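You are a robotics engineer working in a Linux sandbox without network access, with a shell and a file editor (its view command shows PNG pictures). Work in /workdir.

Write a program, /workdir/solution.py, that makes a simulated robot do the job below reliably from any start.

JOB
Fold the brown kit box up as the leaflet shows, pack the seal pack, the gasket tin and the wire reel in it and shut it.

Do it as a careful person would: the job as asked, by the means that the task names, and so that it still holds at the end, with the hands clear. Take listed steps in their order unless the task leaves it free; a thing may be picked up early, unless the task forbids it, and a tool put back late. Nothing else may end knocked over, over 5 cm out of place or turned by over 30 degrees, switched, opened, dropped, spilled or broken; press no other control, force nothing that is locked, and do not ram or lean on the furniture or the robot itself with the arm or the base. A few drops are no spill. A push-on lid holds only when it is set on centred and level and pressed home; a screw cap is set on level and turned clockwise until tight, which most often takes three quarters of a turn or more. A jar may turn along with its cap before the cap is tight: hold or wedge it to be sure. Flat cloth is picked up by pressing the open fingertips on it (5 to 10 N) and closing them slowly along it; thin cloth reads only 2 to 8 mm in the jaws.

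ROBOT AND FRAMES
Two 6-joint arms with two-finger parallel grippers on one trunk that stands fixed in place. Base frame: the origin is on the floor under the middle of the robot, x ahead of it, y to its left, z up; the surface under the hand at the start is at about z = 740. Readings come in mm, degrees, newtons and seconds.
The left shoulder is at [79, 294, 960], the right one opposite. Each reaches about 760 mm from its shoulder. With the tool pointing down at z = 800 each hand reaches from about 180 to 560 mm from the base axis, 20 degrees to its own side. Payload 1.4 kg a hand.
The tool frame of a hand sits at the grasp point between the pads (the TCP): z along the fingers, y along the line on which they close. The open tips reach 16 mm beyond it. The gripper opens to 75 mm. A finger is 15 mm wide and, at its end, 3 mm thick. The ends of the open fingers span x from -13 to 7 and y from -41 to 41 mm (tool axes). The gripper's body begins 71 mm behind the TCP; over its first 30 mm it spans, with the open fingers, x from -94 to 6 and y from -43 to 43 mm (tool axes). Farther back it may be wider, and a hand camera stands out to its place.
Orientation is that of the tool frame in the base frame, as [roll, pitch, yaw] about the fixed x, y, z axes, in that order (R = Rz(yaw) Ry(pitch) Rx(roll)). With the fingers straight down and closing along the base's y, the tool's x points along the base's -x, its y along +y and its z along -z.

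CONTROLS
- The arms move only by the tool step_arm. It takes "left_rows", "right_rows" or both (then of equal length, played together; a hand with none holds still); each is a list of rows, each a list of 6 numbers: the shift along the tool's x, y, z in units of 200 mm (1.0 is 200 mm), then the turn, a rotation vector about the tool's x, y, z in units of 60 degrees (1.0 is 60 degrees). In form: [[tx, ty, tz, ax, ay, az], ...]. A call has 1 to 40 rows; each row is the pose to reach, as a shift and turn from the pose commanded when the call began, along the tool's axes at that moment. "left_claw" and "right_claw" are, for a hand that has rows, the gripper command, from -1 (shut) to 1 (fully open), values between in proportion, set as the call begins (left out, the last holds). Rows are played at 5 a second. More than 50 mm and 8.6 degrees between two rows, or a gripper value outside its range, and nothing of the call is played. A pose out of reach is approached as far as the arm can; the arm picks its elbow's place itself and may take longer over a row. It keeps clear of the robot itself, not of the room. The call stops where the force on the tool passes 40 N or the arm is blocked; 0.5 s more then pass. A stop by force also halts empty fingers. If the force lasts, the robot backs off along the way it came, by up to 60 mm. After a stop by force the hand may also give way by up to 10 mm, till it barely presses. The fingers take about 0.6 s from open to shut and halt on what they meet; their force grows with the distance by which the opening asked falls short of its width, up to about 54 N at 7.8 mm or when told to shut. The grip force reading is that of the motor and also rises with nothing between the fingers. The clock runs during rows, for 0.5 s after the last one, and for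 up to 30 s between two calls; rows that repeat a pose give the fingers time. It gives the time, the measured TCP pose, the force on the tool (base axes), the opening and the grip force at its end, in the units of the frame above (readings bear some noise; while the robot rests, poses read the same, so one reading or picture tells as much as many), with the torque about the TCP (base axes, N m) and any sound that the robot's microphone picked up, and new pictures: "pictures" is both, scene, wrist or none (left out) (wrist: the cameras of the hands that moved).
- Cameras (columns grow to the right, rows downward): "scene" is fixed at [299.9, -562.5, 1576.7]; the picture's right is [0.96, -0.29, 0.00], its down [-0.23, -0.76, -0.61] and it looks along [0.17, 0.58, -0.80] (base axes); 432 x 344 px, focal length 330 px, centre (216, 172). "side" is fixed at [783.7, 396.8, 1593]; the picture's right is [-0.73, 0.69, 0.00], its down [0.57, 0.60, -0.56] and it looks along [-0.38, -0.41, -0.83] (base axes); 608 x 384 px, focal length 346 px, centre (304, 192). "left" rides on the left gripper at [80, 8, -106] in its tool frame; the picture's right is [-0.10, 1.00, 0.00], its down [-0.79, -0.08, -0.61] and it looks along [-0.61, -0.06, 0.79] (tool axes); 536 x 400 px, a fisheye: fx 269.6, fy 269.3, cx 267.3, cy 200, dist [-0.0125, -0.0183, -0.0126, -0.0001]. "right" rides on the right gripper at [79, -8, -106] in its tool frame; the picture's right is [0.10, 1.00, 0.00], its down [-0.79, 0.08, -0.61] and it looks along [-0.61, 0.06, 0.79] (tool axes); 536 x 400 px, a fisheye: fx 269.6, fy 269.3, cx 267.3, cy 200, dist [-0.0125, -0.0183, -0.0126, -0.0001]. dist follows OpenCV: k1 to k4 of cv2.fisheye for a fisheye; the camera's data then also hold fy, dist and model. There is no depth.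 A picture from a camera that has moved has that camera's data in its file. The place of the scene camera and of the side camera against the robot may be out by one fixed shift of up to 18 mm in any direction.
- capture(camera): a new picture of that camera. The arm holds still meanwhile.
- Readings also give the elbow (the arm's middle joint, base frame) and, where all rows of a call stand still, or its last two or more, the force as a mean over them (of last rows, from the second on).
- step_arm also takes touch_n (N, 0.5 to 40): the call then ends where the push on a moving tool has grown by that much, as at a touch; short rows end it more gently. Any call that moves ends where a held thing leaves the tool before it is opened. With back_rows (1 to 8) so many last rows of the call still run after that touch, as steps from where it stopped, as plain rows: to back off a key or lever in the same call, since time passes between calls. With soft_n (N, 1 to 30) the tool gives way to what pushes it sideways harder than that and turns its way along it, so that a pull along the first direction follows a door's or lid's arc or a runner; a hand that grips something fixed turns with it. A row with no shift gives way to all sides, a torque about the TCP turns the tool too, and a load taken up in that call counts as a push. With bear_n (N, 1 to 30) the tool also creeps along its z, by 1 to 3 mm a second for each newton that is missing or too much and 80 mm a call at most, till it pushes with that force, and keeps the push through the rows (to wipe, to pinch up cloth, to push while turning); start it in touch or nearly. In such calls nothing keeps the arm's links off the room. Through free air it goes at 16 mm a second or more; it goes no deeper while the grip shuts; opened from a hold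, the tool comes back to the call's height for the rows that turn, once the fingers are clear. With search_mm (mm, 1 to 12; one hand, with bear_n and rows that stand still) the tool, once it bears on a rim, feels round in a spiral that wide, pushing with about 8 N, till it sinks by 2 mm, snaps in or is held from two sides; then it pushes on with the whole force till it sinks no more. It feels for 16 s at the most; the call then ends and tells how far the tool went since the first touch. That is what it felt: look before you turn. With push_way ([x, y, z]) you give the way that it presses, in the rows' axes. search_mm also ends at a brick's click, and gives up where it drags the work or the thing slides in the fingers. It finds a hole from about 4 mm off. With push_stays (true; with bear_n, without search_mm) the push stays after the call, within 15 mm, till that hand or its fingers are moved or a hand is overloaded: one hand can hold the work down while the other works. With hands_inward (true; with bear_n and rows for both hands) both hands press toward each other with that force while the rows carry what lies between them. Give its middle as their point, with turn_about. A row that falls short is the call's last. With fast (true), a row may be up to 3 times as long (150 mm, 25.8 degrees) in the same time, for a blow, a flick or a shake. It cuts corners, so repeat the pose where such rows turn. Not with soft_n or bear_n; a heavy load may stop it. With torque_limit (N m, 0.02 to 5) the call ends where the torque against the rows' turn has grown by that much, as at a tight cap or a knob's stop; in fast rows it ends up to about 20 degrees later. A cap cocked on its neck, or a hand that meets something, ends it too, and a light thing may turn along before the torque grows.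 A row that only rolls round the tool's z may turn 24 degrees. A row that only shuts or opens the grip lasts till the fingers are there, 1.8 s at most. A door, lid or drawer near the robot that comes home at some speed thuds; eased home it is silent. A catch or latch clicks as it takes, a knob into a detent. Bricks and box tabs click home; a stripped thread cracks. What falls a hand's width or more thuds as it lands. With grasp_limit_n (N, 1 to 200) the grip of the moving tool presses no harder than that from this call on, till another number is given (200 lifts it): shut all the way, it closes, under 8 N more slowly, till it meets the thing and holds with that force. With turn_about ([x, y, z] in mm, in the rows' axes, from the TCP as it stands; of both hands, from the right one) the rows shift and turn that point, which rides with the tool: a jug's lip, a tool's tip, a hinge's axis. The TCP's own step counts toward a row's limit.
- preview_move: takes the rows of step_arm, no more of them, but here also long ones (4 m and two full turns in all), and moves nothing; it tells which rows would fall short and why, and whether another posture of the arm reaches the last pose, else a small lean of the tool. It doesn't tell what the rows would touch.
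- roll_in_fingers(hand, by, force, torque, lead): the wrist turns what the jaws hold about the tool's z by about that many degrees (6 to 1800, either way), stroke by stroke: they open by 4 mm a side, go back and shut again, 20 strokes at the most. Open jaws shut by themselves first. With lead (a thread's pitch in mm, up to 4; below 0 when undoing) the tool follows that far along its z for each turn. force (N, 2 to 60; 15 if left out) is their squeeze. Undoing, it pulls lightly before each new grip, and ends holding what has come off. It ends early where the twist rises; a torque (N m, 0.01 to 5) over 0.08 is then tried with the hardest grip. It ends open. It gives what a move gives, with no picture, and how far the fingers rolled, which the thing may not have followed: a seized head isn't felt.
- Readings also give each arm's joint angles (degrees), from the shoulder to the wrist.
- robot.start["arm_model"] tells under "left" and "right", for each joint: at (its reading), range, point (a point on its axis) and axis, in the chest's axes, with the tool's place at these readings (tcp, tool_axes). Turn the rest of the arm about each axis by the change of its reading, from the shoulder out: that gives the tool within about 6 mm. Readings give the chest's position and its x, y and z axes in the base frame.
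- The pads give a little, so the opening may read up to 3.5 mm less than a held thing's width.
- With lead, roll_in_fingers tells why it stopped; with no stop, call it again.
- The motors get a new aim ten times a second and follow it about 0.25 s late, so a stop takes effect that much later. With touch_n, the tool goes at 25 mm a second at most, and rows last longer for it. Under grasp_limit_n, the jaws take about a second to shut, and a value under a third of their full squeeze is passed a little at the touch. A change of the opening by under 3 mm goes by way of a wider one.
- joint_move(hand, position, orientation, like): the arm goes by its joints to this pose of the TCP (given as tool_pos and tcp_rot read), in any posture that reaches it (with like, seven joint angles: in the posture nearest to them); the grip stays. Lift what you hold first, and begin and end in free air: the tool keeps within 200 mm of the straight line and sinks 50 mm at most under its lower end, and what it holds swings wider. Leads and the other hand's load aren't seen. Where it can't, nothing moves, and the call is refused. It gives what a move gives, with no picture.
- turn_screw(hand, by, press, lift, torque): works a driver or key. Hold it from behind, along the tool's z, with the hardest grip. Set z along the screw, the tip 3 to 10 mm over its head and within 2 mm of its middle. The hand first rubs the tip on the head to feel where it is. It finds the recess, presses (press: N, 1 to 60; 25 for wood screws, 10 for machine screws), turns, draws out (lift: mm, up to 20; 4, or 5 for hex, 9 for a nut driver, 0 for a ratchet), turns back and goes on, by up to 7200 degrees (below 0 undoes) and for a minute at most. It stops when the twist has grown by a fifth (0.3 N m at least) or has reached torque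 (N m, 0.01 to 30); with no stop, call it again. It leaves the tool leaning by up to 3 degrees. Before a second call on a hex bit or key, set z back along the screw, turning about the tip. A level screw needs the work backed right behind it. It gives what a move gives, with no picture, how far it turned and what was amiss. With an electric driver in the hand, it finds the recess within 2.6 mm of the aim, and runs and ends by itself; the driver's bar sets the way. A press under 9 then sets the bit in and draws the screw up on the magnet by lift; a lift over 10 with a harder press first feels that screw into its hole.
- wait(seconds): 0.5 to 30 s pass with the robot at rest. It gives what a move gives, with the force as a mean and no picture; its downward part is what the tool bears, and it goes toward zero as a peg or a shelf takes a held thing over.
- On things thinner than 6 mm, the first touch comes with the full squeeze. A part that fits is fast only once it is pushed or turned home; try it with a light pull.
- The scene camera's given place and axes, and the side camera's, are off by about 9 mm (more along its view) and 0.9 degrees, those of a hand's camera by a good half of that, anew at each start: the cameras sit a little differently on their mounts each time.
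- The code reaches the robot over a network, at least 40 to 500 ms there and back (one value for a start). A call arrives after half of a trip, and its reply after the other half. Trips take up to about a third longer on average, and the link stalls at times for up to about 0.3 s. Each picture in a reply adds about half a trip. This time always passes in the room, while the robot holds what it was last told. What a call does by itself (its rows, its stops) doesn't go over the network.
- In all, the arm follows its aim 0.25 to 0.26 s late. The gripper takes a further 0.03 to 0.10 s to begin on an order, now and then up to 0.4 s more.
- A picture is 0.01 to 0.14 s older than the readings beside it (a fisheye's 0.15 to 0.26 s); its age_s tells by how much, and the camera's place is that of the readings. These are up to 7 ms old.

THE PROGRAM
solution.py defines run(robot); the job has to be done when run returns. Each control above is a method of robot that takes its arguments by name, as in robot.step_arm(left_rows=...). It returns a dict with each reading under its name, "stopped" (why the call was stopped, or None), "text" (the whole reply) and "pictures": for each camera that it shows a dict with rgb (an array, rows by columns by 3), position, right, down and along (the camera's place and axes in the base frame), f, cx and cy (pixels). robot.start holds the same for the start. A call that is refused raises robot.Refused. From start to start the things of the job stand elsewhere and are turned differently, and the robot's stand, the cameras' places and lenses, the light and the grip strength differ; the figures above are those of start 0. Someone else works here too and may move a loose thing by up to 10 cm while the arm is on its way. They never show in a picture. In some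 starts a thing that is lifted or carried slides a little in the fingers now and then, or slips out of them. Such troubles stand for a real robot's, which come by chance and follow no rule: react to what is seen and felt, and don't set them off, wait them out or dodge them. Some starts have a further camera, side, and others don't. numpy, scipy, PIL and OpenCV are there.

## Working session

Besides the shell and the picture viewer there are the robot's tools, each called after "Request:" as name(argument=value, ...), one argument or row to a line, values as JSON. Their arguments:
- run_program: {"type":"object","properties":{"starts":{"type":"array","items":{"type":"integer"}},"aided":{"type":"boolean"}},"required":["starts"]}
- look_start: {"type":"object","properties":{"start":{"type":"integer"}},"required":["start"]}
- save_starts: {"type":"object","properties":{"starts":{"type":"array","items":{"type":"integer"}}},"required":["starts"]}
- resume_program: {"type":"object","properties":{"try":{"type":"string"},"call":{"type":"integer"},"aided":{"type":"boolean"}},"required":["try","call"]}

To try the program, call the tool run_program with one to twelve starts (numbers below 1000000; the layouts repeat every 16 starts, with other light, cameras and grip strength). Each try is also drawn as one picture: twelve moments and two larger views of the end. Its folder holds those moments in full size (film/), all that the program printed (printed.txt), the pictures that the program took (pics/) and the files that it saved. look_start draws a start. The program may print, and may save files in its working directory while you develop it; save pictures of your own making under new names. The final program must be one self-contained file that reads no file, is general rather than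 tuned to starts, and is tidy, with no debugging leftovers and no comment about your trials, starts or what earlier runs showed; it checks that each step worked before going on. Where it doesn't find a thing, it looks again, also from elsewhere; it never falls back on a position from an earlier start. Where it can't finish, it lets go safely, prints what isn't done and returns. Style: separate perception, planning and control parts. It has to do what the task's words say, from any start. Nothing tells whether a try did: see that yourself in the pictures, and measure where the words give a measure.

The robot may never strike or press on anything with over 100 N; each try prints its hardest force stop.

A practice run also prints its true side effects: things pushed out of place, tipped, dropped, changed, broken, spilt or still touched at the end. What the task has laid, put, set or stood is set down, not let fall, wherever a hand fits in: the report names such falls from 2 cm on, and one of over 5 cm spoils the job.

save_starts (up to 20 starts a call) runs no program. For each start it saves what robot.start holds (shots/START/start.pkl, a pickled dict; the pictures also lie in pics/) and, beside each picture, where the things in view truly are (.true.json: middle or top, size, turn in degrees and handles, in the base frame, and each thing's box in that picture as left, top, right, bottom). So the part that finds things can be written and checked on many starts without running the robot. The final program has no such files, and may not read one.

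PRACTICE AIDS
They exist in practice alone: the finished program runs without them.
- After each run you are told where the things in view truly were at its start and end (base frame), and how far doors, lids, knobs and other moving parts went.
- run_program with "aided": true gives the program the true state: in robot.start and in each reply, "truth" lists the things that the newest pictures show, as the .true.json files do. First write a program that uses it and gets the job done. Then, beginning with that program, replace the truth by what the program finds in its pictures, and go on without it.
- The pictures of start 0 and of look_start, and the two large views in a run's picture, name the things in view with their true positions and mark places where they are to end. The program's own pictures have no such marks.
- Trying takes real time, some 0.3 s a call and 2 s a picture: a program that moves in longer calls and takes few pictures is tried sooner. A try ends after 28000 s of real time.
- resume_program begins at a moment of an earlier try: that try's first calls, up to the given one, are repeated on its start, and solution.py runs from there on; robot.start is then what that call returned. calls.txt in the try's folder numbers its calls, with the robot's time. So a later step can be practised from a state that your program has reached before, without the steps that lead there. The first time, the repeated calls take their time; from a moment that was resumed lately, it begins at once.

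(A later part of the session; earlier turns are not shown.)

```bash
cd /workdir && cat src/75_packer.py src/80_job.py
```

```text
# ---------------------------------------------------------------- control: moving the items

class Packer:
    """Picks items up and sets them down."""

    SQUEEZE = 20

    def __init__(self, arms, scene):
        self.arms, self.scene = arms, scene

    def move(self, item, targets, height):
        """Carries an item at this height to one of some places."""
        handling = self.handling(item, item)
        grasp = self.approach(item, handling)
        self.carry(item, handling, grasp, self.scene.places[item], targets, height)

    def lay_flat(self, item, targets):
        """Takes an item that has come to stand on edge to one of some places, and tips it onto its face there."""
        shape, source = standing_shape(item, self.scene.places[item])
        handling = self.handling(item, shape)
        targets = [tipped(shape, target @ Pose(R=source.R), angle) for target in targets for angle in (55, -55)]
        self.carry(item, handling, self.hover(item, handling, source), source, targets, 72)

    def handling(self, item, shape):
        return Handling(self.arms.router, self.scene.table, hand_for(self.scene.places[item]), shape)

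    def hover(self, item, handling, place):
        """Brings the open hand over an item, and gives the grasp."""
        self.scene.update(but=item)
        grasp, play = handling.grasp(place)
        self.arms.travel({handling.hand: (place @ grasp).shifted(60 * Z), other_hand(handling.hand): None},
                         {handling.hand: handling.opening(grasp, play)}, hold=2)
        return grasp

    def approach(self, item, handling):
        """Hovers over an item until it is seen to lie under the hand, and gives the grasp."""
        for _ in range(3):
            guess = self.scene.places[item]
            grasp = self.hover(item, handling, guess)
            cameras = [self.scene.eyes.look(handling.hand)]
            place, match = find_item(cameras, item, guess.p[:2], (130, 130))
            if match < 0.4:
                if EdgeMatcher(cameras, item).confirms(guess):
                    return grasp
                break
            self.scene.places[item] = place
            if np.less(place.gap(guess), (10, 15)).all():
                return grasp
        raise Mishap("the item is not there")

    def carry(self, item, handling, grasp, source, targets, height):
        """Picks the item under the hand up and sets it down. After a mishap, it is put back if it is still held."""
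        arms, hand, start = self.arms, handling.hand, source @ grasp
        end = handling.setting(targets, grasp) @ grasp
        try:
            arms.follow({hand: [start.shifted(30 * Z), start]}, step=12, hold=2)
            self.grip(hand)
            arms.loads[hand] = load_spheres(handling.item, grasp)
            arms.follow({hand: [start.shifted(height * Z)]}, step=15)
            self.set_down(hand, end, height)
        except Mishap:
            if len(arms.loads[hand]):
                self.grip(hand)
                self.set_down(hand, start, height)
            raise
        finally:
            self.scene.places[item] = table_pose(*arms.tool(hand)(TIP)[:2], 0)
            self.let_go(hand, handling.span(grasp))

    def check_hold(self, hand):
        if self.arms.opening(hand) < min(item.height for item in ITEMS) - 5:
            raise Mishap("the item is not in the hand")

    def grip(self, hand):
        self.arms.follow({hand: []}, {hand: 0}, hold=6, grasp_limit_n=self.SQUEEZE)
        self.check_hold(hand)

    def set_down(self, hand, pose, height):
        self.check_hold(hand)
        self.arms.travel({hand: pose.shifted(height * Z)})
        self.check_hold(hand)
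        self.arms.follow({hand: [pose.shifted(15 * Z)]}, step=15, hold=1)
        self.arms.follow({hand: [Push(pose, -1.5 * Z)]}, step=6, hold=1)

    def let_go(self, hand, width):
        arms, here = self.arms, self.arms.tool(hand)
        arms.loads[hand] = np.zeros((0, 4))
        self.scene.update()
        arms.follow({hand: [here]}, {hand: min(75, max(arms.opening(hand), width) + 12)}, hold=3, grasp_limit_n=200)
        arms.follow({hand: [backed_off(here, 25), backed_off(here, 25).shifted(50 * Z)]}, step=15)


# ---------------------------------------------------------------- control: the job

class Job:
    """The steps of the job in their order. Each is checked by eye, and tried again if it has not worked."""

    def __init__(self, robot):
        self.arms = Arms(robot)
        self.scene = Scene(self.arms)
        self.folder, self.packer = Folder(self.arms, self.scene), Packer(self.arms, self.scene)

    def steps(self):
        return [("find the blank and the items", self.scene.survey), ("make room", self.make_room),
                ("lay the blank ready", self.lay_ready), ("crease the sides", self.crease_sides),
                ("raise the sides", self.raise_sides), ("fold the ears in", self.fold_ears),
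                ("raise the front wall", self.raise_front), ("lock the inner wall", self.lock_front),
                ("raise the back wall", self.raise_back), ("fold the wings", self.fold_wings),
                ("fold the flap", self.fold_flap), ("pack the items", self.pack),
                ("check the lid", self.check_lid), ("shut the lid", self.shut)]

    def attempt(self, done, move, expected, attempt=0):
        """Makes a move, which should give the expected angles, and looks at the result."""
        try:
            move(attempt)
        except Mishap:
            self.arms.let_go()
        self.scene.inspect(expected, done)

    def improve(self, done, move, expected, tries):
        """Repeats a move until the box is seen to be done, and tells whether it is."""
        for attempt in range(tries):
            if not done(self.scene.box):
                self.recentre()
                self.attempt(done, move, expected, attempt)
        return done(self.scene.box)

    def achieve(self, done, move, expected, tries=3):
        if not self.improve(done, move, expected, tries):
            raise Failed(f"it did not work in {tries} tries")

    def handle(self, item, done, targets, height):
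        """Moves an item until it has been set down and is seen to lie well. One that falls may have struck the box."""
        scene, set_down = self.scene, True
        for rounds_left in range(7, -1, -1):
            standing = is_standing(scene.places[item])
            if not standing and done(scene.places[item]) and (set_down or not rounds_left):
                return
            if not rounds_left:
                raise Failed(f"the {item.name} could not be moved")
            try:
                set_down = False
                if standing:
                    self.packer.lay_flat(item, self.parking(item))
                else:
                    self.packer.move(item, targets(), height)
                    set_down = True
            except Mishap:
                scene.inspect(self.attitude())
            scene.locate(item)

    def needed_room(self):
        return needed_room(self.scene.box, work_place(self.scene.table))

    def parking(self, item):
        found = parking_places(item, self.scene.places, self.scene.table, self.needed_room())
        if not found:
            raise Failed(f"there is no room for the {item.name}")
        return found

    def make_room(self):
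        for item in ITEMS:
            self.handle(item, lambda place: self.needed_room().distance(place.p) > radius_of(item) - 4,
                        lambda: [spot @ Pose(R=self.scene.places[item].R) for spot in self.parking(item)], 35)

    def drag_to(self, goal):
        """Drags the box until it is seen at its goal, and tells whether it has at least come near."""
        def there(box, leeway=1):
            return np.less(np.abs((box["x"] - goal.p[0], box["y"] - goal.p[1], box["yaw"])), leeway * vec(6, 15, 3)).all()
        for _ in range(3):
            if not there(self.scene.box):
                self.attempt(there, lambda attempt: self.folder.drag(goal), {})
        return there(self.scene.box, 2.5)

    def recentre(self):
        """Drags the box back if it has strayed from where both hands can work on it, as long as it is open and empty."""
        box, x = self.scene.box, work_place(self.scene.table).p[0]
        if box["back wall"] + box["lid"] > 70 or any(is_inside(place, box) for place in self.scene.places.values()):
            return
        x, nearest = (max(x, 418), 403) if min(box[side(NEAR)], box[side(FAR)]) > 60 else (x, min(x - 8, 368))
        if not max(x - 30, nearest) < box["x"] < x + 30 or abs(box["y"] - 15) > 45 or abs(box["yaw"]) > 9:
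            self.drag_to(table_pose(x, 15, 0))

    def lay_ready(self):
        if not self.drag_to(work_place(self.scene.table)):
            raise Failed("the blank does not slide to its place")
        self.scene.calibrate()

    def crease_sides(self):
        self.achieve(lambda box: flap_height(box) > 14, self.folder.lift_lid, {"back wall": 0, "lid": 11, "flap": 2}, 6)
        self.achieve(lambda box: is_creased(box, NEAR) and is_creased(box, FAR), self.folder.crease_sides,
                     {side(NEAR): 22, side(FAR): 22, "lid": 11, "flap": 17, "y": self.scene.box["y"] + 15})

    def raise_sides(self):
        for s in (FAR, NEAR):
            self.achieve(lambda box: box[side(s)] > 75, partial(self.folder.raise_side, s), {side(s): 82})

    def fold_ears(self):
        for t, least, rest in ((FRONT, 72, 85), (BACK, 84, 91)):
            for s in (FAR, NEAR):
                self.achieve(lambda box: box[ear(s, t)] > least, partial(self.folder.fold_ear, s, t), {ear(s, t): rest, side(s): 84})

    def raise_front(self):
        self.achieve(lambda box: box["front wall"] > 4, self.folder.crease_front, {"front wall": 10})
        self.achieve(lambda box: box["front wall"] > 35, self.folder.raise_front, {"front wall": 52, "wall top": 34, "inner wall": 14})

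    def lock_front(self):
        scene, folder = self.scene, self.folder
        locked = {"front wall": 90, "wall top": 80, "inner wall": 99, ear(NEAR, FRONT): 90, ear(FAR, FRONT): 90}
        if not self.improve(lambda box: folder.tabs_home(), folder.lock_front, {**locked, side(NEAR): 89, side(FAR): 89}, 5):
            if scene.box["front wall"] < 83 or scene.box["wall top"] + scene.box["inner wall"] < 155:
                raise Failed("the inner wall does not stay in")
            print("The tabs of the inner wall were not heard to click home.")
        scene.fixed = tuple(locked)
        scene.update(scene.box.changed(locked))

    def raise_back(self):
        self.achieve(lambda box: box["back wall"] + box["lid"] > 40, self.folder.raise_back, {"back wall": 29, "lid": 23, "flap": -2})

    def attitude(self, *others):
        return {name: self.scene.box[name] for name in ("back wall", "lid", *others)}

    def fold_wings(self):
        for s, rest in ((NEAR, 86), (FAR, 80)):
            self.achieve(lambda box: box[wing(s)] > 70, partial(self.folder.fold_wing, s), {wing(s): rest, **self.attitude()})
        self.attempt(None, partial(self.folder.fold_wing, FAR), {wing(FAR): 86, **self.attitude()})
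        for s in (FAR, NEAR):
            self.improve(lambda box: box[wing(s)] > 82, partial(self.folder.fold_wing, s), {wing(s): 86, **self.attitude()}, 2)

    def fold_flap(self):
        self.achieve(lambda box: box["flap"] > 40, self.folder.fold_flap, {"back wall": 6, "lid": 22, "flap": 52})

    def pack(self):
        """Packs the items. If the box has shifted meanwhile, it goes over them again."""
        scene = self.scene
        self.recentre()
        for _ in range(4):
            before = scene.box.pose
            for item in ITEMS:
                self.handle(item, lambda place: is_packed(item, place, scene.box), lambda: packing_places(item, scene.box), 72)
            scene.inspect(self.attitude(wing(NEAR), wing(FAR), "flap"), lid_is_ready)
            if np.less(before.gap(scene.box.pose), (8, 4)).all():
                return
            for item in ITEMS:
                scene.locate(item)
        raise Failed("the box does not stay where it is")

    def check_lid(self):
        """Folds the wings and the flap again if something has knocked them open."""
        if not lid_is_ready(self.scene.box):
            self.raise_back()
            self.fold_wings()
            self.fold_flap()

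    def shut(self):
        self.achieve(lambda box: box["back wall"] + box["lid"] > 166 and box["flap"] > 30, self.folder.shut,
                     {"back wall": 88, "lid": 94, "flap": 85}, 4)


def run(robot):
    job = Job(robot)
    steps = job.steps()
    try:
        while steps:
            steps[0][1]()
            del steps[0]
    except (Failed, Mishap, robot.Refused) as trouble:
        print(f"Not done: {', '.join(name for name, _ in steps)} ({trouble}).")
        job.arms.let_go()
    with suppress(Mishap, robot.Refused):
        job.arms.travel(dict.fromkeys(HANDS), dict.fromkeys(HANDS, 75))
```

```bash
cd /workdir && cat src/40_plan.py src/50_views.py
```

```text
# ---------------------------------------------------------------- planning: free paths

def hand_spheres(opening):
    """Spheres (x, y, z, radius) in the tool frame that cover a hand."""
    spheres = [(x, y, -86, 19) for x in (-79, -44, -9) for y in (-28, 0, 28)]
    spheres += [(-44, 0, z, 31) for z in (-118, -145, -175)]
    spheres += [(x, 0, -122, 9) for x in (0, 20, 40, 60)] + [(83, 0, -117, 20)]
    for sign in (-1, 1):
        spheres += [(x, sign * (opening / 2 + 12), -64, 13) for x in (-84, -64, -44, -24, -4)]
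        for height, radius in ((3, 3), (10, 4), (20, 5), (32, 6), (46, 8), (60, 9)):
            for x in np.linspace(6 - radius, min(6 - radius, radius - 0.87 * height), 1 + height // 15):
                spheres.append((x, sign * (opening / 2 + 0.8 * radius), 16 - height, radius))
    return np.array(spheres, float)


def distance_to_block(points, low, high):
    outside = np.maximum(np.maximum(low - points, points - high), 0)
    return np.sqrt((outside * outside).sum(-1))


class Router:
    """Finds joint paths on which the arms keep clear of each other, their stand, the table and what is on it."""

    STAND = (vec(-100, -415, 830), vec(202, 415, 896))
    MARGIN = 14

    def __init__(self, kinematics):
        self.kinematics = kinematics
        self.blocks = []

    def avoid(self, box, table, places):
        """Keeps the arms off the box, the leaflet and the items at these places."""
        self.blocks = [(box.panels[name].inverse(), panel.outline.min(0) - CARD / 2 * Z, panel.outline.max(0) + CARD / 2 * Z)
                       for name, panel in PANELS.items()]
        for item, place in places.items():
            half = vec(item.length, item.width, 0) / 2
            self.blocks.append((place.inverse(), -half, half + item.height * Z))
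        if table is not None:
            leaflet = table_pose(table.foot[0], 0, -math.degrees(math.atan(table.foot[1]))) @ Pose(R=turn(Y, 29))
            self.blocks.append((leaflet.inverse(), vec(0, -450, 0), vec(200, 300, 310)))

    def rest(self, hand):
        """Joints that hold a hand up on its own side."""
        y = 250 if hand == "left" else -250
        return self.kinematics[hand].solve(Pose((370, y, 930), tool_axes((0.25, 0, -1), -X)))[0]

    def body(self, hand, joints, spheres):
        kinematics = self.kinematics[hand]
        read, points, axes = kinematics.chain(joints)
        true = kinematics.true_pose(joints)
        points = points + true.p - read.p
        wrist = true((-44, 0, -166))
        motor = axes[4] * np.sign(axes[4] @ (points[4] - wrist))
        arm = [wrist + motor * 45, wrist + motor * 68] + [points[3] + (points[2] - points[3]) * k / 7 for k in range(8)]
        return np.vstack([true(spheres[:, :3]), arm]), np.r_[spheres[:, 3], 35, 35, 44, [37] * 7]

    def room(self, body, floor=TABLE_Z + CARD):
        """Clearance of an arm from the floor under it, the stand and the things to avoid."""
        centres, radii = body
        gaps = [centres[:, 2] - floor, distance_to_block(centres, *self.STAND)]
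        gaps += [distance_to_block(frame(centres), low, high) for frame, low, high in self.blocks]
        return (np.min(gaps, 0) - radii).min()

    @staticmethod
    def apart(a, b):
        return (np.linalg.norm(a[0][:, None] - b[0], axis=-1) - a[1][:, None] - b[1]).min()

    def clear_above(self, hand, pose):
        """A pose, lifted as far as the open hand needs to have room."""
        for lifted in (pose.shifted(height * Z) for height in (0, 25, 50, 75)):
            if self.room(self.body(hand, self.kinematics[hand].joints_for(lifted), hand_spheres(75))) > self.MARGIN:
                break
        return lifted

    def raised(self, hand, joints, height):
        """Joints with the tool this much higher, leaning outwards where the wrist needs it."""
        kinematics = self.kinematics[hand]
        tool, _, axes = kinematics.chain(joints)
        for lean in (0, 10, 20, 30):
            higher, miss = kinematics.solve(Pose(tool.p + height * Z, turn(axes[3], -lean) @ tool.R), joints)
            if miss < 1:
                break
        return higher

    def route(self, hand, start, goal, height, by_rest=False):
        """Joint angles in steps of at most 5 degrees."""
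        stops = [start, goal]
        if height:
            tops = [self.kinematics[hand].chain(q)[0].p[2] for q in stops]
            stops[1:1] = [self.raised(hand, q, max(0, min(tops) + height - top)) for q, top in zip(stops, tops)]
        if by_rest:
            stops.insert(len(stops) // 2, self.rest(hand))
        path = [start]
        for a, b in zip(stops, stops[1:]):
            steps = max(math.ceil((np.abs(b - a) * (1.3, 1.3, 1.3, 1, 1, 0.7)).max() / 5), 1)
            path += [a + (b - a) * k / steps for k in range(1, steps + 1)]
        return path

    def plan(self, now, goals, spheres):
        """Equally long joint paths for both arms; an arm without a goal stays."""
        routes = {}
        for hand in HANDS:
            options = [(0, False), (50, False), (110, False), (180, False), (80, True), (180, True)]
            paths = (self.route(hand, now[hand], goals[hand], *o) for o in options) if hand in goals else [[now[hand]]]
            scored = []
            for path in paths:
                bodies = [self.body(hand, joints, spheres[hand]) for joints in path]
                rooms = [self.room(body) for body in bodies]
                scored.append((min(rooms) - min(self.MARGIN, rooms[0], rooms[-1]), path, bodies))
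            best = max(score for score, _, _ in scored)
            routes[hand] = [(path, bodies) for score, path, bodies in scored if score >= min(best, -1)]
        choices = []
        for left, left_bodies in routes["left"]:
            for right, right_bodies in routes["right"]:
                steps, gap = self.interleave(left_bodies, right_bodies)
                plan = {"left": [left[i] for i, _ in steps], "right": [right[j] for _, j in steps]}
                choices.append((min(gap, -1), -len(steps), plan))
                if gap >= -1:
                    break
            if choices[-1][0] >= -1:
                break
        return max(choices, key=lambda choice: choice[:2])[2]

    def interleave(self, left, right):
        """Steps through two paths, one arm waiting for the other where needed, and the clearance that is missing."""
        gaps = np.array([[self.apart(a, b) for b in right] for a in left])
        gaps -= min(2 * self.MARGIN, gaps[0, 0], gaps[-1, -1])
        cost = np.full((len(left) + 1, len(right) + 1), np.inf)
        cost[0, 0] = 0
        for i in range(len(left)):
            for j in range(len(right)):
                cost[i + 1, j + 1] = 1 + min(gaps[i, j], 0) ** 2 + min(cost[i, j], cost[i, j + 1], cost[i + 1, j])
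        steps = [(len(left) - 1, len(right) - 1)]
        while steps[0] != (0, 0):
            i, j = steps[0]
            steps.insert(0, min([(i - 1, j - 1), (i - 1, j), (i, j - 1)], key=lambda s: cost[s[0] + 1, s[1] + 1]))
        return steps, min(gaps[step] for step in steps)


# ---------------------------------------------------------------- planning: where the hands go

def hand_pose(frame, place, along, camera_side, point=TIP, force=None):
    """The tool pose that puts a point of the fingers at a place; all is given in a frame."""
    R = tool_axes(along, camera_side)
    pose = frame @ Pose(np.asarray(place, float) - R @ point, R)
    return pose if force is None else Push(pose, frame.R @ force, point)


def view(frame, u, v, z, lean_u, lean_v, swing):
    """A pose for looking; the camera is swung anticlockwise from the robot's side of the hand."""
    return hand_pose(frame, (u, v, z), (lean_u, lean_v, -1), turn(Z, swing) @ -X)


def view_pair(frame, u, v, z, lean_u, lean_v, swing):
    """Mirrored poses for both hands, leaning inwards and with the cameras swung outwards."""
    return {hand: view(frame, u, m * v, z, lean_u, -m * lean_v, -m * swing) for hand, m in zip(HANDS, (1, -1))}


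def survey_views(shift=0):
    """High views that together cover the table."""
    frame = table_pose(400 + shift, -50, 0)
    return [view_pair(frame, *values) for values in
            ((0, 400, 200, 0.1, 0, 90), (20, 200, 190, 0.15, 0.2, 80), (10, 170, 220, 0.45, 0, 0))]


def calibration_views(blank):
    """Varied close views of the flat blank."""
    frame = table_pose(max(blank["x"], 420), blank["y"] - 30, 0)
    return [view_pair(frame, *values) for values in
            ((-40, 120, 130, 0.1, 0.6, 50), (20, 120, 110, 0.4, 0.5, 10), (-80, 130, 110, 0.1, 0.2, -30),
             (-80, 110, 90, -0.1, 0.9, 70), (-50, 150, 160, 0.1, 0.1, 70))]


def box_views(box):
    """Pairs of views from which the box can be measured, the best first."""
    if box["back wall"] + box["lid"] > 100:
        pairs = (((30, 110, 140, 0, -0.5, -80), (-40, -130, 180, 0.15, 0.3, -30)),
                 ((-60, 150, 120, 0.3, -0.7, 0), (-10, -150, 130, 0, 0.5, -20)))
    elif box["back wall"] + box["lid"] > 22:
        pairs = (((-40, 20, 140, 0.1, -0.6, -50), (-80, -250, 200, 0.3, 0.15, 0)),
                 ((-80, -60, 125, 0.3, -0.6, 10), (20, -250, 240, 0.2, 0.2, 70)))
    else:
        pairs = (((-90, 130, 125, 0.1, -0.4, -20), (30, -130, 120, 0.1, 0.25, 70)),
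                 ((20, 130, 130, 0, -0.5, -60), (-80, -160, 110, 0.2, 0.1, -10)))
    frame = table_pose(np.clip(box["x"], 385, 470), box["y"], 0)
    return [{hand: view(frame, *values) for hand, values in zip(HANDS, pair)} for pair in pairs]


def hand_for(place):
    return "left" if place.p[1] > -50 else "right"


def item_views(router, place):
    """Two views from just above an item."""
    (x, y), hand = place.p[:2], hand_for(place)
    outwards = Y if hand == "left" else -Y
    frame = table_pose(max(x - 15, 300), y, 0)
    return [{hand: router.clear_above(hand, hand_pose(frame, 95 * Z + shift, (0.15, 0, -1), outwards)), other_hand(hand): None}
            for shift in (0, (50 if x < 480 else -50) * X - 40 * outwards)]
```

```bash
cd /workdir && cat src/60_arms.py src/65_eyes.py src/67_scene.py
```

```text
# ---------------------------------------------------------------- control: the arms

class Mishap(Exception):
    """A move went wrong; the step may be tried again."""


class Slipped(Mishap):
    """The robot stopped because what the jaws held has left them."""


class Failed(Exception):
    """The job can't be finished."""


class Arms:
    """Moves the tools along true poses, and tells where they are and what the cameras see."""

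    def __init__(self, robot):
        self.robot = robot
        self.readings = {name: value for name, value in robot.start.items() if name != "pictures"}
        self.kinematics = {hand: Kinematics(robot.start, hand) for hand in HANDS}
        self.router = Router(self.kinematics)
        self.commanded = {hand: self.read(hand) for hand in HANDS}
        self.loads = dict.fromkeys(HANDS, np.zeros((0, 4)))
        self.adrift = set()
        self.clicks = 0
        for hand, kinematics in self.kinematics.items():
            kinematics.mount = self.read(hand).inverse() @ Camera(robot.start["pictures"][hand]).pose
            kinematics.tool_in_camera = kinematics.mount.inverse()

    def call(self, control, **arguments):
        reply = getattr(self.robot, control)(**arguments)
        if "left_tool_pos" in reply:
            self.readings = reply
        self.clicks += reply["text"].count("click")
        return reply

    def read(self, hand):
        axes = Rotation.from_euler("xyz", self.readings[hand + "_tcp_rot"], degrees=True).as_matrix()
        return Pose(self.readings[hand + "_tool_pos"], axes)

    def joints(self, hand):
        kinematics = self.kinematics[hand]
        return kinematics.solve(self.read(hand), np.array(self.readings[hand + "_joint angles"])[kinematics.used])[0]

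    def tool(self, hand):
        return self.kinematics[hand].true_pose(self.joints(hand))

    def opening(self, hand):
        return self.readings[hand + "_gripper_width"]

    def wait(self, seconds):
        self.call("wait", seconds=seconds)

    def spheres(self):
        """Centres and radii of spheres that cover both arms."""
        bodies = [self.router.body(hand, self.joints(hand), hand_spheres(self.opening(hand))) for hand in HANDS]
        return np.vstack([centres for centres, _ in bodies]), np.concatenate([radii for _, radii in bodies])

    def commands(self, paths):
        """Equally long lists of commands that give these true poses. A hand with no poses stays."""
        length = max(len(path) for path in paths.values())
        commands = {}
        for hand, path in paths.items():
            kinematics, joints = self.kinematics[hand], self.joints(hand)
            commands[hand] = []
            for pose in path:
                joints = kinematics.joints_for(pose, joints)
                commands[hand].append(kinematics.pushing(joints, pose))
            commands[hand] = commands[hand] or [self.commanded[hand]]
            commands[hand] += commands[hand][-1:] * (max(length, 1) - len(commands[hand]))
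        return commands

    def follow(self, paths, openings=None, step=30, hold=0, **options):
        """Straight moves through lists of poses, both hands in time with each other."""
        self.play(self.commands(paths), openings or {}, step, hold, options)

    def insist(self, hand, pose, opening=None, step=5, hold=0, **options):
        """A move in which card may give way in the jaws. The robot takes that for a slip and stops, so it is repeated."""
        commands = self.commands({hand: [pose], other_hand(hand): []})
        openings = {} if opening is None else {hand: opening}
        for hands in ([hand], HANDS, HANDS, HANDS):
            with suppress(Slipped):
                return self.play({name: commands[name] for name in hands}, openings, step, hold, options)

    def steer(self, hand, stops, force, most):
        """Pushes the tips through poses, each with axes for the force, which is adapted to how far the tips lag."""
        for pose, axes in stops:
            for _ in range(3):
                self.follow({hand: [Push(pose, axes @ force)]}, step=8)
                lag = pose(TIP) - self.tool(hand)(TIP)
                force = force + 0.6 * axes.T @ self.kinematics[hand].force_for(self.joints(hand), lag)
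                force *= min(1, most / np.linalg.norm(force))
                if np.linalg.norm(lag) < 6:
                    break

    def travel(self, goals, openings=None, hold=1):
        """Brings hands to poses (None: to rest) along free paths. Jaws close as they set out, and open when they arrive."""
        closing = {hand: width for hand, width in (openings or {}).items() if width < self.opening(hand) + 3}
        opening = {hand: width for hand, width in (openings or {}).items() if hand not in closing}
        now = {hand: self.joints(hand) for hand in HANDS}
        goals = {hand: self.router.rest(hand) if pose is None else self.kinematics[hand].joints_for(pose)
                 for hand, pose in goals.items()}
        spheres = {hand: np.vstack([hand_spheres(closing.get(hand, self.opening(hand))), self.loads[hand]]) for hand in HANDS}
        plan = self.router.plan(now, goals, spheres)
        commands = {hand: [self.kinematics[hand].chain(joints)[0] for joints in plan[hand][1:]] for hand in goals}
        self.play(commands, closing, 48, 0 if opening else hold, {})
        for hand in self.adrift & set(goals):
            self.anchor(hand)
        if opening:
            self.follow(dict.fromkeys(opening, []), opening, hold=max(hold, 2))

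    def anchor(self, hand):
        """Rows count from the last command, which a stop leaves uncertain. This commands a hand's pose outright."""
        pose = self.commanded[hand]
        with suppress(self.robot.Refused):
            self.call("joint_move", hand=hand, position=pose.p.tolist(), like=list(self.readings[hand + "_joint angles"]),
                      orientation=Rotation.from_matrix(pose.R).as_euler("xyz", degrees=True).tolist())
            self.adrift.discard(hand)

    def withdraw(self, hand):
        """Eases a hand where it is, frees what it holds and draws it back."""
        here, width = self.tool(hand), self.opening(hand)
        for path, wider, hold in (([here], 40, 2), ([backed_off(here, 30), backed_off(here, 50).shifted(25 * Z)], 75, 0)):
            with suppress(Mishap):
                self.follow({hand: path}, {hand: min(75, width + wider) if width > 1 else 0}, 15, hold, grasp_limit_n=200)

    def let_go(self):
        """Withdraws both hands, the higher one first."""
        for hand in sorted(HANDS, key=lambda hand: -self.tool(hand).p[2]):
            self.withdraw(hand)

    def play(self, commands, openings, step, hold, options):
        rows = {hand: [] for hand in commands}
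        last = {hand: self.commanded[hand] for hand in commands}
        for poses in zip(*commands.values()):
            poses = dict(zip(commands, poses))
            count = max(math.ceil(max(np.divide(last[hand].gap(poses[hand]), (step, 8.4)))) for hand in poses) or 1
            for hand in poses:
                rows[hand] += [last[hand].towards(poses[hand], (k + 1) / count) for k in range(count)]
            last = poses
        rows = {hand: path + path[-1:] * hold for hand, path in rows.items()}
        for first in range(0, len(next(iter(rows.values()))), 40):
            arguments = dict(options)
            for hand, path in rows.items():
                moves = [self.commanded[hand].inverse() @ pose for pose in path[first:first + 40]]
                arguments[hand + "_rows"] = [np.r_[m.p / 200, to_rotvec(m.R) / 60].tolist() for m in moves]
                if hand in openings:
                    arguments[hand + "_claw"] = float(np.clip(openings[hand] / 37.5 - 1, -1, 1))
            reply = self.call("step_arm", **arguments)
            self.commanded.update({hand: path[first:first + 40][-1] for hand, path in rows.items()})
            short = [hand for hand in HANDS if reply["stopped"] or f"{hand} hand out of reach" in reply["text"]]
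            if short:
                self.commanded.update({hand: self.read(hand) for hand in short})
                self.adrift.update(short)
                raise (Slipped if "left the tool" in reply["text"] else Mishap)(reply["stopped"] or "out of reach")


class Eyes:
    """Takes pictures with the hand cameras, and learns their colours and their true places."""

    def __init__(self, arms):
        self.arms = arms
        self.white = dict.fromkeys(HANDS, (1, 1, 1))
        self.card_tint = dict.fromkeys(HANDS, 0.27)
        self.groups = []

    def shoot(self, hand):
        picture = self.arms.call("capture", camera=hand)["pictures"][hand]
        return Shot(hand, picture, self.arms.kinematics[hand].posture(self.arms.joints(hand)), self.arms.spheres())

    def develop(self, shot):
        pose = self.arms.kinematics[shot.hand].camera_pose(shot.posture)
        camera = Camera(shot.picture, pose, self.white[shot.hand], self.card_tint[shot.hand])
        centres, radii = shot.robot
        apart = np.linalg.norm(centres - pose.p, axis=1) > radii + 25
        camera.robot = centres[apart], radii[apart]
        return camera

    def look(self, hand):
        return self.develop(self.shoot(hand))

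    def tour(self, views):
        """Pictures from a list of views. Each has a pose for both hands, or None for one that is to keep out of the way."""
        shots = []
        for poses in views:
            self.arms.travel(poses, dict.fromkeys(poses, 75), hold=2)
            shots += [self.shoot(hand) for hand, pose in poses.items() if pose]
        return shots

    def look_round(self, views):
        return [self.develop(shot) for shot in self.tour(views)]

    def learn_colours(self, shots):
        """Balances the cameras' colours, and gives the flat blank as they roughly show it (None if they don't)."""
        for hand in HANDS:
            self.white[hand] = white_of([Camera(shot.picture) for shot in shots if shot.hand == hand])
        blank, match = find_blank([self.develop(shot) for shot in shots])
        for hand in HANDS:
            self.card_tint[hand] = card_tint_of([self.develop(shot) for shot in shots if shot.hand == hand], blank)
        return blank if match > 0.2 else None

    def learn_arms(self, shots, blank):
        """Calibrates the arms on pictures of the flat blank, and gives its place (None if they disagree)."""
        sightings = [s for s in (sight_blank(shot, self.develop(shot), blank) for shot in shots) if s]
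        if any(sum(s.hand == hand for s in sightings) < 2 for hand in HANDS):
            return None
        errors, blank, misfit = calibrate(self.arms.kinematics, self.groups + [sightings])
        if misfit > 2:
            return None
        self.groups.append(sightings)
        for hand, kinematics in self.arms.kinematics.items():
            kinematics.errors = errors[hand]
            cameras = [self.develop(shot) for shot in shots if shot.hand == hand]
            kinematics.tool_in_camera = locate_tool(cameras, kinematics.mount) or kinematics.tool_in_camera
        return blank


class Scene:
    """What is known of the box, the items and the table. It is kept up to date by looking."""

    def __init__(self, arms):
        self.arms, self.eyes = arms, Eyes(arms)
        self.box = self.table = None
        self.places = {}
        self.fixed = ()

    def update(self, box=None, but=None):
        self.box = box or self.box
        self.arms.router.avoid(self.box, self.table, {item: place for item, place in self.places.items() if item != but})

    def survey(self):
        """Finds the blank, the items and the free part of the table."""
        shots = []
        for shift in (0, 60, -40):
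            shots += self.eyes.tour(survey_views(shift))
            rough = self.eyes.learn_colours(shots)
            blank = rough and self.eyes.learn_arms(shots, rough)
            if blank:
                break
        else:
            raise Failed("the flat blank was not found")
        self.update(blank)
        cameras = [self.eyes.develop(shot) for shot in shots]
        for item in ITEMS:
            self.places[item] = find_item(cameras, item)[0]
            cameras += self.locate(item)
        self.table = Table(cameras, blank, self.places)
        self.update()

    def calibrate(self):
        """Learns the arms' errors precisely, round the place where the blank now lies."""
        for _ in range(2):
            blank = self.eyes.learn_arms(self.eyes.tour(calibration_views(self.box)), self.box)
            if blank:
                return self.update(blank)
            self.inspect()
        raise Failed("the hand cameras do not agree on the blank")

    def locate(self, item):
        """Looks at an item from close by, searching the table if it is not where it was. Gives the last pictures."""
        for guess in self.guesses(item):
            for _ in range(3):
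                cameras, place, match = self.close_look(item, guess)
                if match < 0.4:
                    break
                self.places[item] = place
                self.update()
                if place.gap(guess)[0] < 45:
                    return cameras
                guess = place
        raise Failed(f"the {item.name} was not found")

    def guesses(self, item):
        """Where an item was last, and then where views of the whole table show its colours or its edges."""
        yield self.places[item]
        for shift in (0, 60, -40):
            cameras = self.eyes.look_round(survey_views(shift))
            place, match = find_item(cameras, item)
            if match > 0.15:
                yield place
            if self.table:
                yield EdgeMatcher(cameras, item).find(free_spots(item, self.places, self.table))[0]

    def close_look(self, item, guess):
        """Pictures of the surroundings of a guess, the item's best place in them, and how well it matches there."""
        cameras = []
        for poses in item_views(self.arms.router, guess):
            cameras += self.eyes.look_round([poses])
            found = [find_item(cameras, item, guess.p[:2], (130, 130))]
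            if found[0][1] > 0.5:
                return cameras, *found[0]
        if self.table:
            spots = free_spots(item, self.places, self.table)
            found = [(place, match) for place, match in found if self.table.clutter.distance(place.p) > 8]
            found.append(EdgeMatcher(cameras, item).find(spots[np.abs(spots - guess.p).max(1) < 130]))
        return cameras, *max(found, key=lambda option: option[1])

    def inspect(self, expected=None, done=None):
        """Measures the box. Some of its values may have changed, presumably to those expected.

        If it does not look done at first sight, it gets a second look from elsewhere.
        """
        before, expected, cameras = self.box, expected or {}, []
        self.update(before.changed(expected))
        for poses in box_views(self.box) + survey_views()[1:]:
            cameras += self.eyes.look_round([poses])
            fit = measure_box(cameras, before, expected, self.fixed)
            if fit.quality > 0.7 - 0.04 * len(cameras):
                self.update(fit.box)
                if done is None or done(fit.box) or len(cameras) > 2:
                    return
        raise Failed("the box is not in a state that can be made out")
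```

```bash
cd /workdir && cat dev/lib.py dev/replay.py dev/e.py; sed -n 1,60p src/38_items.py
```

```text
import glob
for f in sorted(glob.glob('/workdir/src/*.py'))+['/workdir/dev/rig.py']: exec(compile(open(f).read(),f,'exec'))
def start(i): return pickle.load(open(f'/workdir/shots/{i}/start.pkl','rb'))
KIN={h:Kinematics(start(12),h) for h in HANDS}; BOX=table_pose(430,20,0)
RT=Router(KIN)
def arm(h,T,w,B,q=None):
    k=KIN[h]; P=Push(B@T,B.R@T.force,T.point); q=k.joints_for(P,q); qc=q+k.strain(q,P); sp=hand_spheres(w)
    return q,RT.body(h,q,sp),RT.body(h,qc,sp)
def apart(L,R,B=BOX,wl=0,wr=0):
    a=arm('left',L,wl,B); b=arm('right',R,wr,B); return round(RT.apart(a[1],b[1])),round(RT.apart(a[2],b[2]))
def room(h,T,w,B,ang=None,fingers=False):
    q,b,bc=arm(h,T,w,B); RT.blocks=[]
    if ang is not None: RT.avoid(Box(dict(ang,x=B.p[0],y=B.p[1],yaw=to_rotvec(B.R)[2])),None,{})
    sp=hand_spheres(w); keep=np.r_[(sp[:,2]<-50)|fingers,np.ones(10,bool)]
    stand=(distance_to_block(bc[0],*RT.STAND)-bc[1]).min()
    return round(RT.room((b[0][keep],b[1][keep]))),round(stand),round((B@T).gap(KIN[h].chain(q)[0])[1])
import json
def truth(i):
    T={}
    for f in glob.glob(f'/workdir/shots/{i}/**/*.true.json',recursive=True):
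        d=json.load(open(f)); d=d if isinstance(d,list) else d['things']
        for t in d: T[t['name']]=t
    return T
def show(ims,cols,name='a'):
    from PIL import Image
    ims=[Image.fromarray(np.clip(i if i.ndim==3 else np.dstack([i]*3),0,255).astype(np.uint8)) for i in ims]
    W=max(i.width for i in ims); H=max(i.height for i in ims); M=Image.new('RGB',(W*cols,H*((len(ims)+cols-1)//cols)))
    for k,im in enumerate(ims): M.paste(im,(k%cols*W,k//cols*H))
    M.save(f'/workdir/v/{name}.png')
def log(run): return pickle.load(open(glob.glob(f'/workdir/runs/{run}_*/log.pkl')[0],'rb'))
def draw(cam,box,eye=None,reach=3):
    im=np.clip(cam.rgb,0,255).astype(np.uint8).copy(); c=Contour(cam,box,eye or cam.pose); o=c.offsets(cam,reach)
    for p,a,k in zip(c.pixels,c.contrast!=0,o):
        cv2.circle(im,(int(round(p[0]*4)),int(round(p[1]*4))),4,((0,80,255) if a else (0,200,0)) if abs(k)<1.6 else (255,0,0),-1,cv2.LINE_AA,2)
    return im
def cardim(cam): return np.dstack([(cam.card+1)*127]*2+[np.where(cam.clear>0,(cam.card+1)*127,120)])
def rd(run,name='log'): return loads(open(f'/workdir/runs/{run}/{name}.pkl','rb').read())
def cam_of(e,eyes=None):
    if eyes: return eyes.develop(e['shot'])
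    c=Camera(e['shot'].picture,e['pose'],e['white'],e['tint']); ce,ra=e['shot'].robot; k=np.linalg.norm(ce-c.pose.p,axis=1)>ra+25; c.robot=ce[k],ra[k]; return c
def true_to_mine(run):
    eyes=rd(run,'state_b'); L=rd(run); e,b,m=_cal(eyes.arms.kinematics,eyes.groups); return eyes,L,b.pose@Box(L[-1]['box']).pose.inverse()
def ins_cams(run,cache={}):
    if run not in cache: cache[run]=rd(run),rd(run,'ins')
    L,I=cache[run]; return [(i,[cam_of(L[k]) for k in i['shots']],L[i['shots'][-1]]['call']) for i in I]
exec(open('/workdir/dev/lib.py').read())
def which(R,body):
    c,r=body; names=list(PANELS)+['item']*(len(R.blocks)-len(PANELS)-1)+['leaf']
    g={'floor':c[:,2]-743-r,'stand':distance_to_block(c,*R.STAND)-r}; 
    for k,(n,(f,lo,hi)) in enumerate(zip(names,R.blocks)): g[n+str(k)]=distance_to_block(f(c),lo,hi)-r
    return [(n,round(v.min()),int(v.argmin())) for n,v in g.items() if v.min()<20]
def show_plan(job,goals,w,now=None):
    A=job.arms; R=A.router; B=job.scene.box.pose.inverse(); now=now or {h:A.joints(h) for h in HANDS}
    g={h:R.rest(h) if p is None else A.kinematics[h].joints_for(p) for h,p in goals.items()}; sp={h:hand_spheres(w) for h in HANDS}
    plan=R.plan(now,g,sp)
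    for k in range(len(plan['left'])):
        print(k,*[f"{B(A.kinematics[h].true_pose(plan[h][k])(TIP)).round()} {which(R,R.body(h,plan[h][k],sp[h]))} |" for h in HANDS],plan['right'][k].round())
DROP=[None]; PACKING=[None]
_play=Arms.play
def play(s,commands,openings,step,hold,options):
    h=next(iter(commands))
    if DROP[0] is None or step!=48 or not len(s.loads[h]): return _play(s,commands,openings,step,hold,options)
    rng,B=DROP[0]; DROP[0]=None; P=[s.commanded[h]]+commands[h]; d=s.tool(h).p-s.read(h).p; c=[]; wide=rng.choice((20,20,200))
    for k in range(len(P)-1):
        for t in np.arange(0,1,.05):
            p=P[k].towards(P[k+1],t); u,v,z=B.inverse()(p.p+d)
            if abs(max(abs(u)-86,v-80))<wide: c.append((k,p,vec(u,v,z)))
    if not c: return _play(s,commands,openings,step,hold,options)
    k,p,uvz=c[rng.integers(len(c))]; say('DROP at',uvz)
    _play(s,{h:P[1:k+1]+[p]},{},step,0,{}); _play(s,{h:[p]},{h:75},step,2,{})
    raise Mishap('dropped')
Arms.play=play
_handle=Job.handle
def handle(s,item,*a):
    if PACKING[0]: DROP[0]=PACKING[0],s.scene.box.pose
    try: _handle(s,item,*a)
    except Failed as e:
        if not PACKING[0]: raise
        s.arms.robot.capture(camera='scene'); t=s.arms.robot.truth[item.name]; say('FAILED',e,vec(*t['centre']),t.get('tilt',0))
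    DROP[0]=None
Job.handle=handle
_cl=Scene.close_look
def close_look(s,item,guess):
    c,p,m=_cl(s,item,guess); t=s.arms.robot.truth[item.name]
    if len(c)>1: say('  close',len(LOG),guess.p[:2],'->',p and p(item.height/2*Z),'%.2f'%m,'standing' if p and is_standing(p) else '','true',vec(*t['centre']),'tilt',t.get('tilt',0))
    return c,p,m
Scene.close_look=close_look
_cf=EdgeMatcher.confirms
def confirms(s,place):
    say('  confirm %.2f'%s.scores(place(s.item.height/2*Z)+[vec(x,y,0) for x in range(-6,7) for y in range(-6,7)],[place.R]).max()); return _cf(s,place)
EdgeMatcher.confirms=confirms
_tp=Packer.lay_flat
def lay_flat(s,item,t): say('  TOPPLE',item.name); _tp(s,item,t)
Packer.lay_flat=lay_flat
def tumble(job):
    A=job.arms; S=job.scene; rng=np.random.default_rng(int(abs(S.box['x'])*1000))
    def flip(hand,p,h0,h1):
        m=1 if hand=='left' else -1
        def at(lean,z): return hand_pose(Pose(p),(0,0,z),turn(X,m*lean)@-Z,turn(X,m*lean)@(m*Y),(0,0,6))
        a=-42
        A.travel({hand:at(a,h0/2+60),other_hand(hand):None},{hand:75})
        A.follow({hand:[at(a,h0/2+2)]},step=12,hold=2); A.follow({hand:[at(a,h0/2+2)]},{hand:0},hold=5,grasp_limit_n=40)
        A.follow({hand:[at(a,45),at(0,45),at(a+80,45),at(a+80,h1/2+2)]},step=10,hold=2)
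        A.follow({hand:[at(a+80,h1/2+2)]},{hand:75},hold=3,grasp_limit_n=200); A.follow({hand:[at(a+80,110)]},step=15)
    for item in [ITEMS[k] for k in rng.permutation(3)[:2]]:
        home=S.places[item]; hand=hand_for(home); m=1 if hand=='left' else -1; long=rng.integers(2)
        try:
            job.packer.move(item,[S.box.pose@Pose((0,40 if m>0 else -200,CARD),turn(Z,y)) for y in ((0,180) if long else (90,-90))],35); S.locate(item); p=S.places[item].p+CARD*Z
            say('FLIP',item.name,long)
            h=item.width if is_round(item) or long else item.length
            flip(hand,p,item.height,h)
        except Mishap: A.let_go()
        try:
            S.locate(item)
            job.handle(item,lambda q:q.gap(home)[0]<15,lambda:[Pose(home.p,turn(Z,y)@home.R) for y in range(0,360,30 if is_round(item) else 180)],35)
        except Failed as e: say('FAILED',e); raise
    S.inspect()
def start_drops(job): PACKING[0]=np.random.default_rng(int(abs(job.scene.box['x'])*1000))
def open_wing(job):
    rng=PACKING[0]; PACKING[0]=None; S=job.scene; F=job.folder; A=job.arms; S.inspect(job.attitude(wing(NEAR),wing(FAR),'flap')); box=S.box; s=rng.choice((NEAR,FAR,0))
    if not s or box['back wall']+box['lid']<24: return
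    say('OPEN WING',s); now=box[wing(s)]; e=wing_entry(box,s,now,False)
    with F.pinned(left_pin(box,S.places),backed_off(e,70),36) as hand:
        A.follow({hand:[e]},step=15); F.pinch(hand,e); end=20 if s==NEAR else 10
        A.follow({hand:[wing_grip(box,s,a) for a in np.linspace(now,end,6)]},step=13); A.wait(2); F.release(hand,wing_grip(box,s,40),30,70)
def run(robot):
    steps=Job.steps
    Job.steps=lambda s: steps(s)[:11]+[('drops',lambda: start_drops(s))]+steps(s)[11:]
    dev_run(robot)


def greenness(warm, red):
    return ramp(np.minimum(-red, warm - red + 0.05), 0.04, 0.12)


def redness(warm, red):
    return ramp(red, 0.15, 0.3) * ramp(1.45 * red - warm, -0.05, 0.05)


def blueness(warm, red):
    return ramp(-warm, 0.08, 0.25)


Item = namedtuple("Item", "name length width height hue")
ITEMS = (Item("seal pack", 62, 40, 20, blueness), Item("gasket tin", 48, 48, 19, greenness),
         Item("wire reel", 44, 44, 19, redness))


def is_round(item):
    return item.length == item.width


def radius_of(item):
    return item.width / 2 if is_round(item) else math.hypot(item.length, item.width) / 2


def corners_of(item):
    return np.array([(1, 1, 0), (-1, 1, 0), (-1, -1, 0), (1, -1, 0)]) * vec(item.length, item.width, 0) / 2


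def outline_of(item):
    if is_round(item):
        return np.array([item.width / 2 * turn(Z, angle) @ X for angle in range(0, 360, 20)])
    return corners_of(item)


def item_patterns(item, yaw, cell):
    """Masks of an item's coloured part, of what surrounds that, and of where it bears black print."""
    steps = cell * np.arange(-46 // cell, 46 // cell + 1)
    x, y, _ = np.moveaxis(level_grid(steps, steps, 0) @ turn(Z, yaw), -1, 0)
    if is_round(item):
        outside, ink = np.hypot(x, y) - item.width / 2, 0 * x
    else:
        outside = np.maximum(np.abs(x) - item.length / 2, np.abs(y - 14.5) - 5.5)
        ink = ((np.abs(x) < 26) & (np.abs(y) < 4)) / ((52 * 8) / cell ** 2)
    part = ramp(-outside, -cell / 2, cell / 2)
    around = (1 - part) * (outside < 9)
    part *= outside > -11
    return part / part.sum(), (around / around.sum()).astype(np.float32), ink.astype(np.float32)


def match_item(camera, item, xs, ys, yaws, floor):
    """The best score and place (x, y, yaw) of an item's top in one picture."""
    cell = xs[1] - xs[0]
    grid = level_grid(xs, ys, floor + item.height)
    clear = camera.from_above(camera.clear, grid)
    hue = camera.from_above(item.hue(*np.moveaxis(camera.tints, -1, 0)), grid) * clear
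    logs = np.log(camera.from_above(camera.brightness, grid) + 6)
    ink = ramp(cv2.morphologyEx(logs, cv2.MORPH_BLACKHAT, np.ones((11 // cell | 1,) * 2, np.uint8)), 0, 0.2) * clear * (1 - hue)
```

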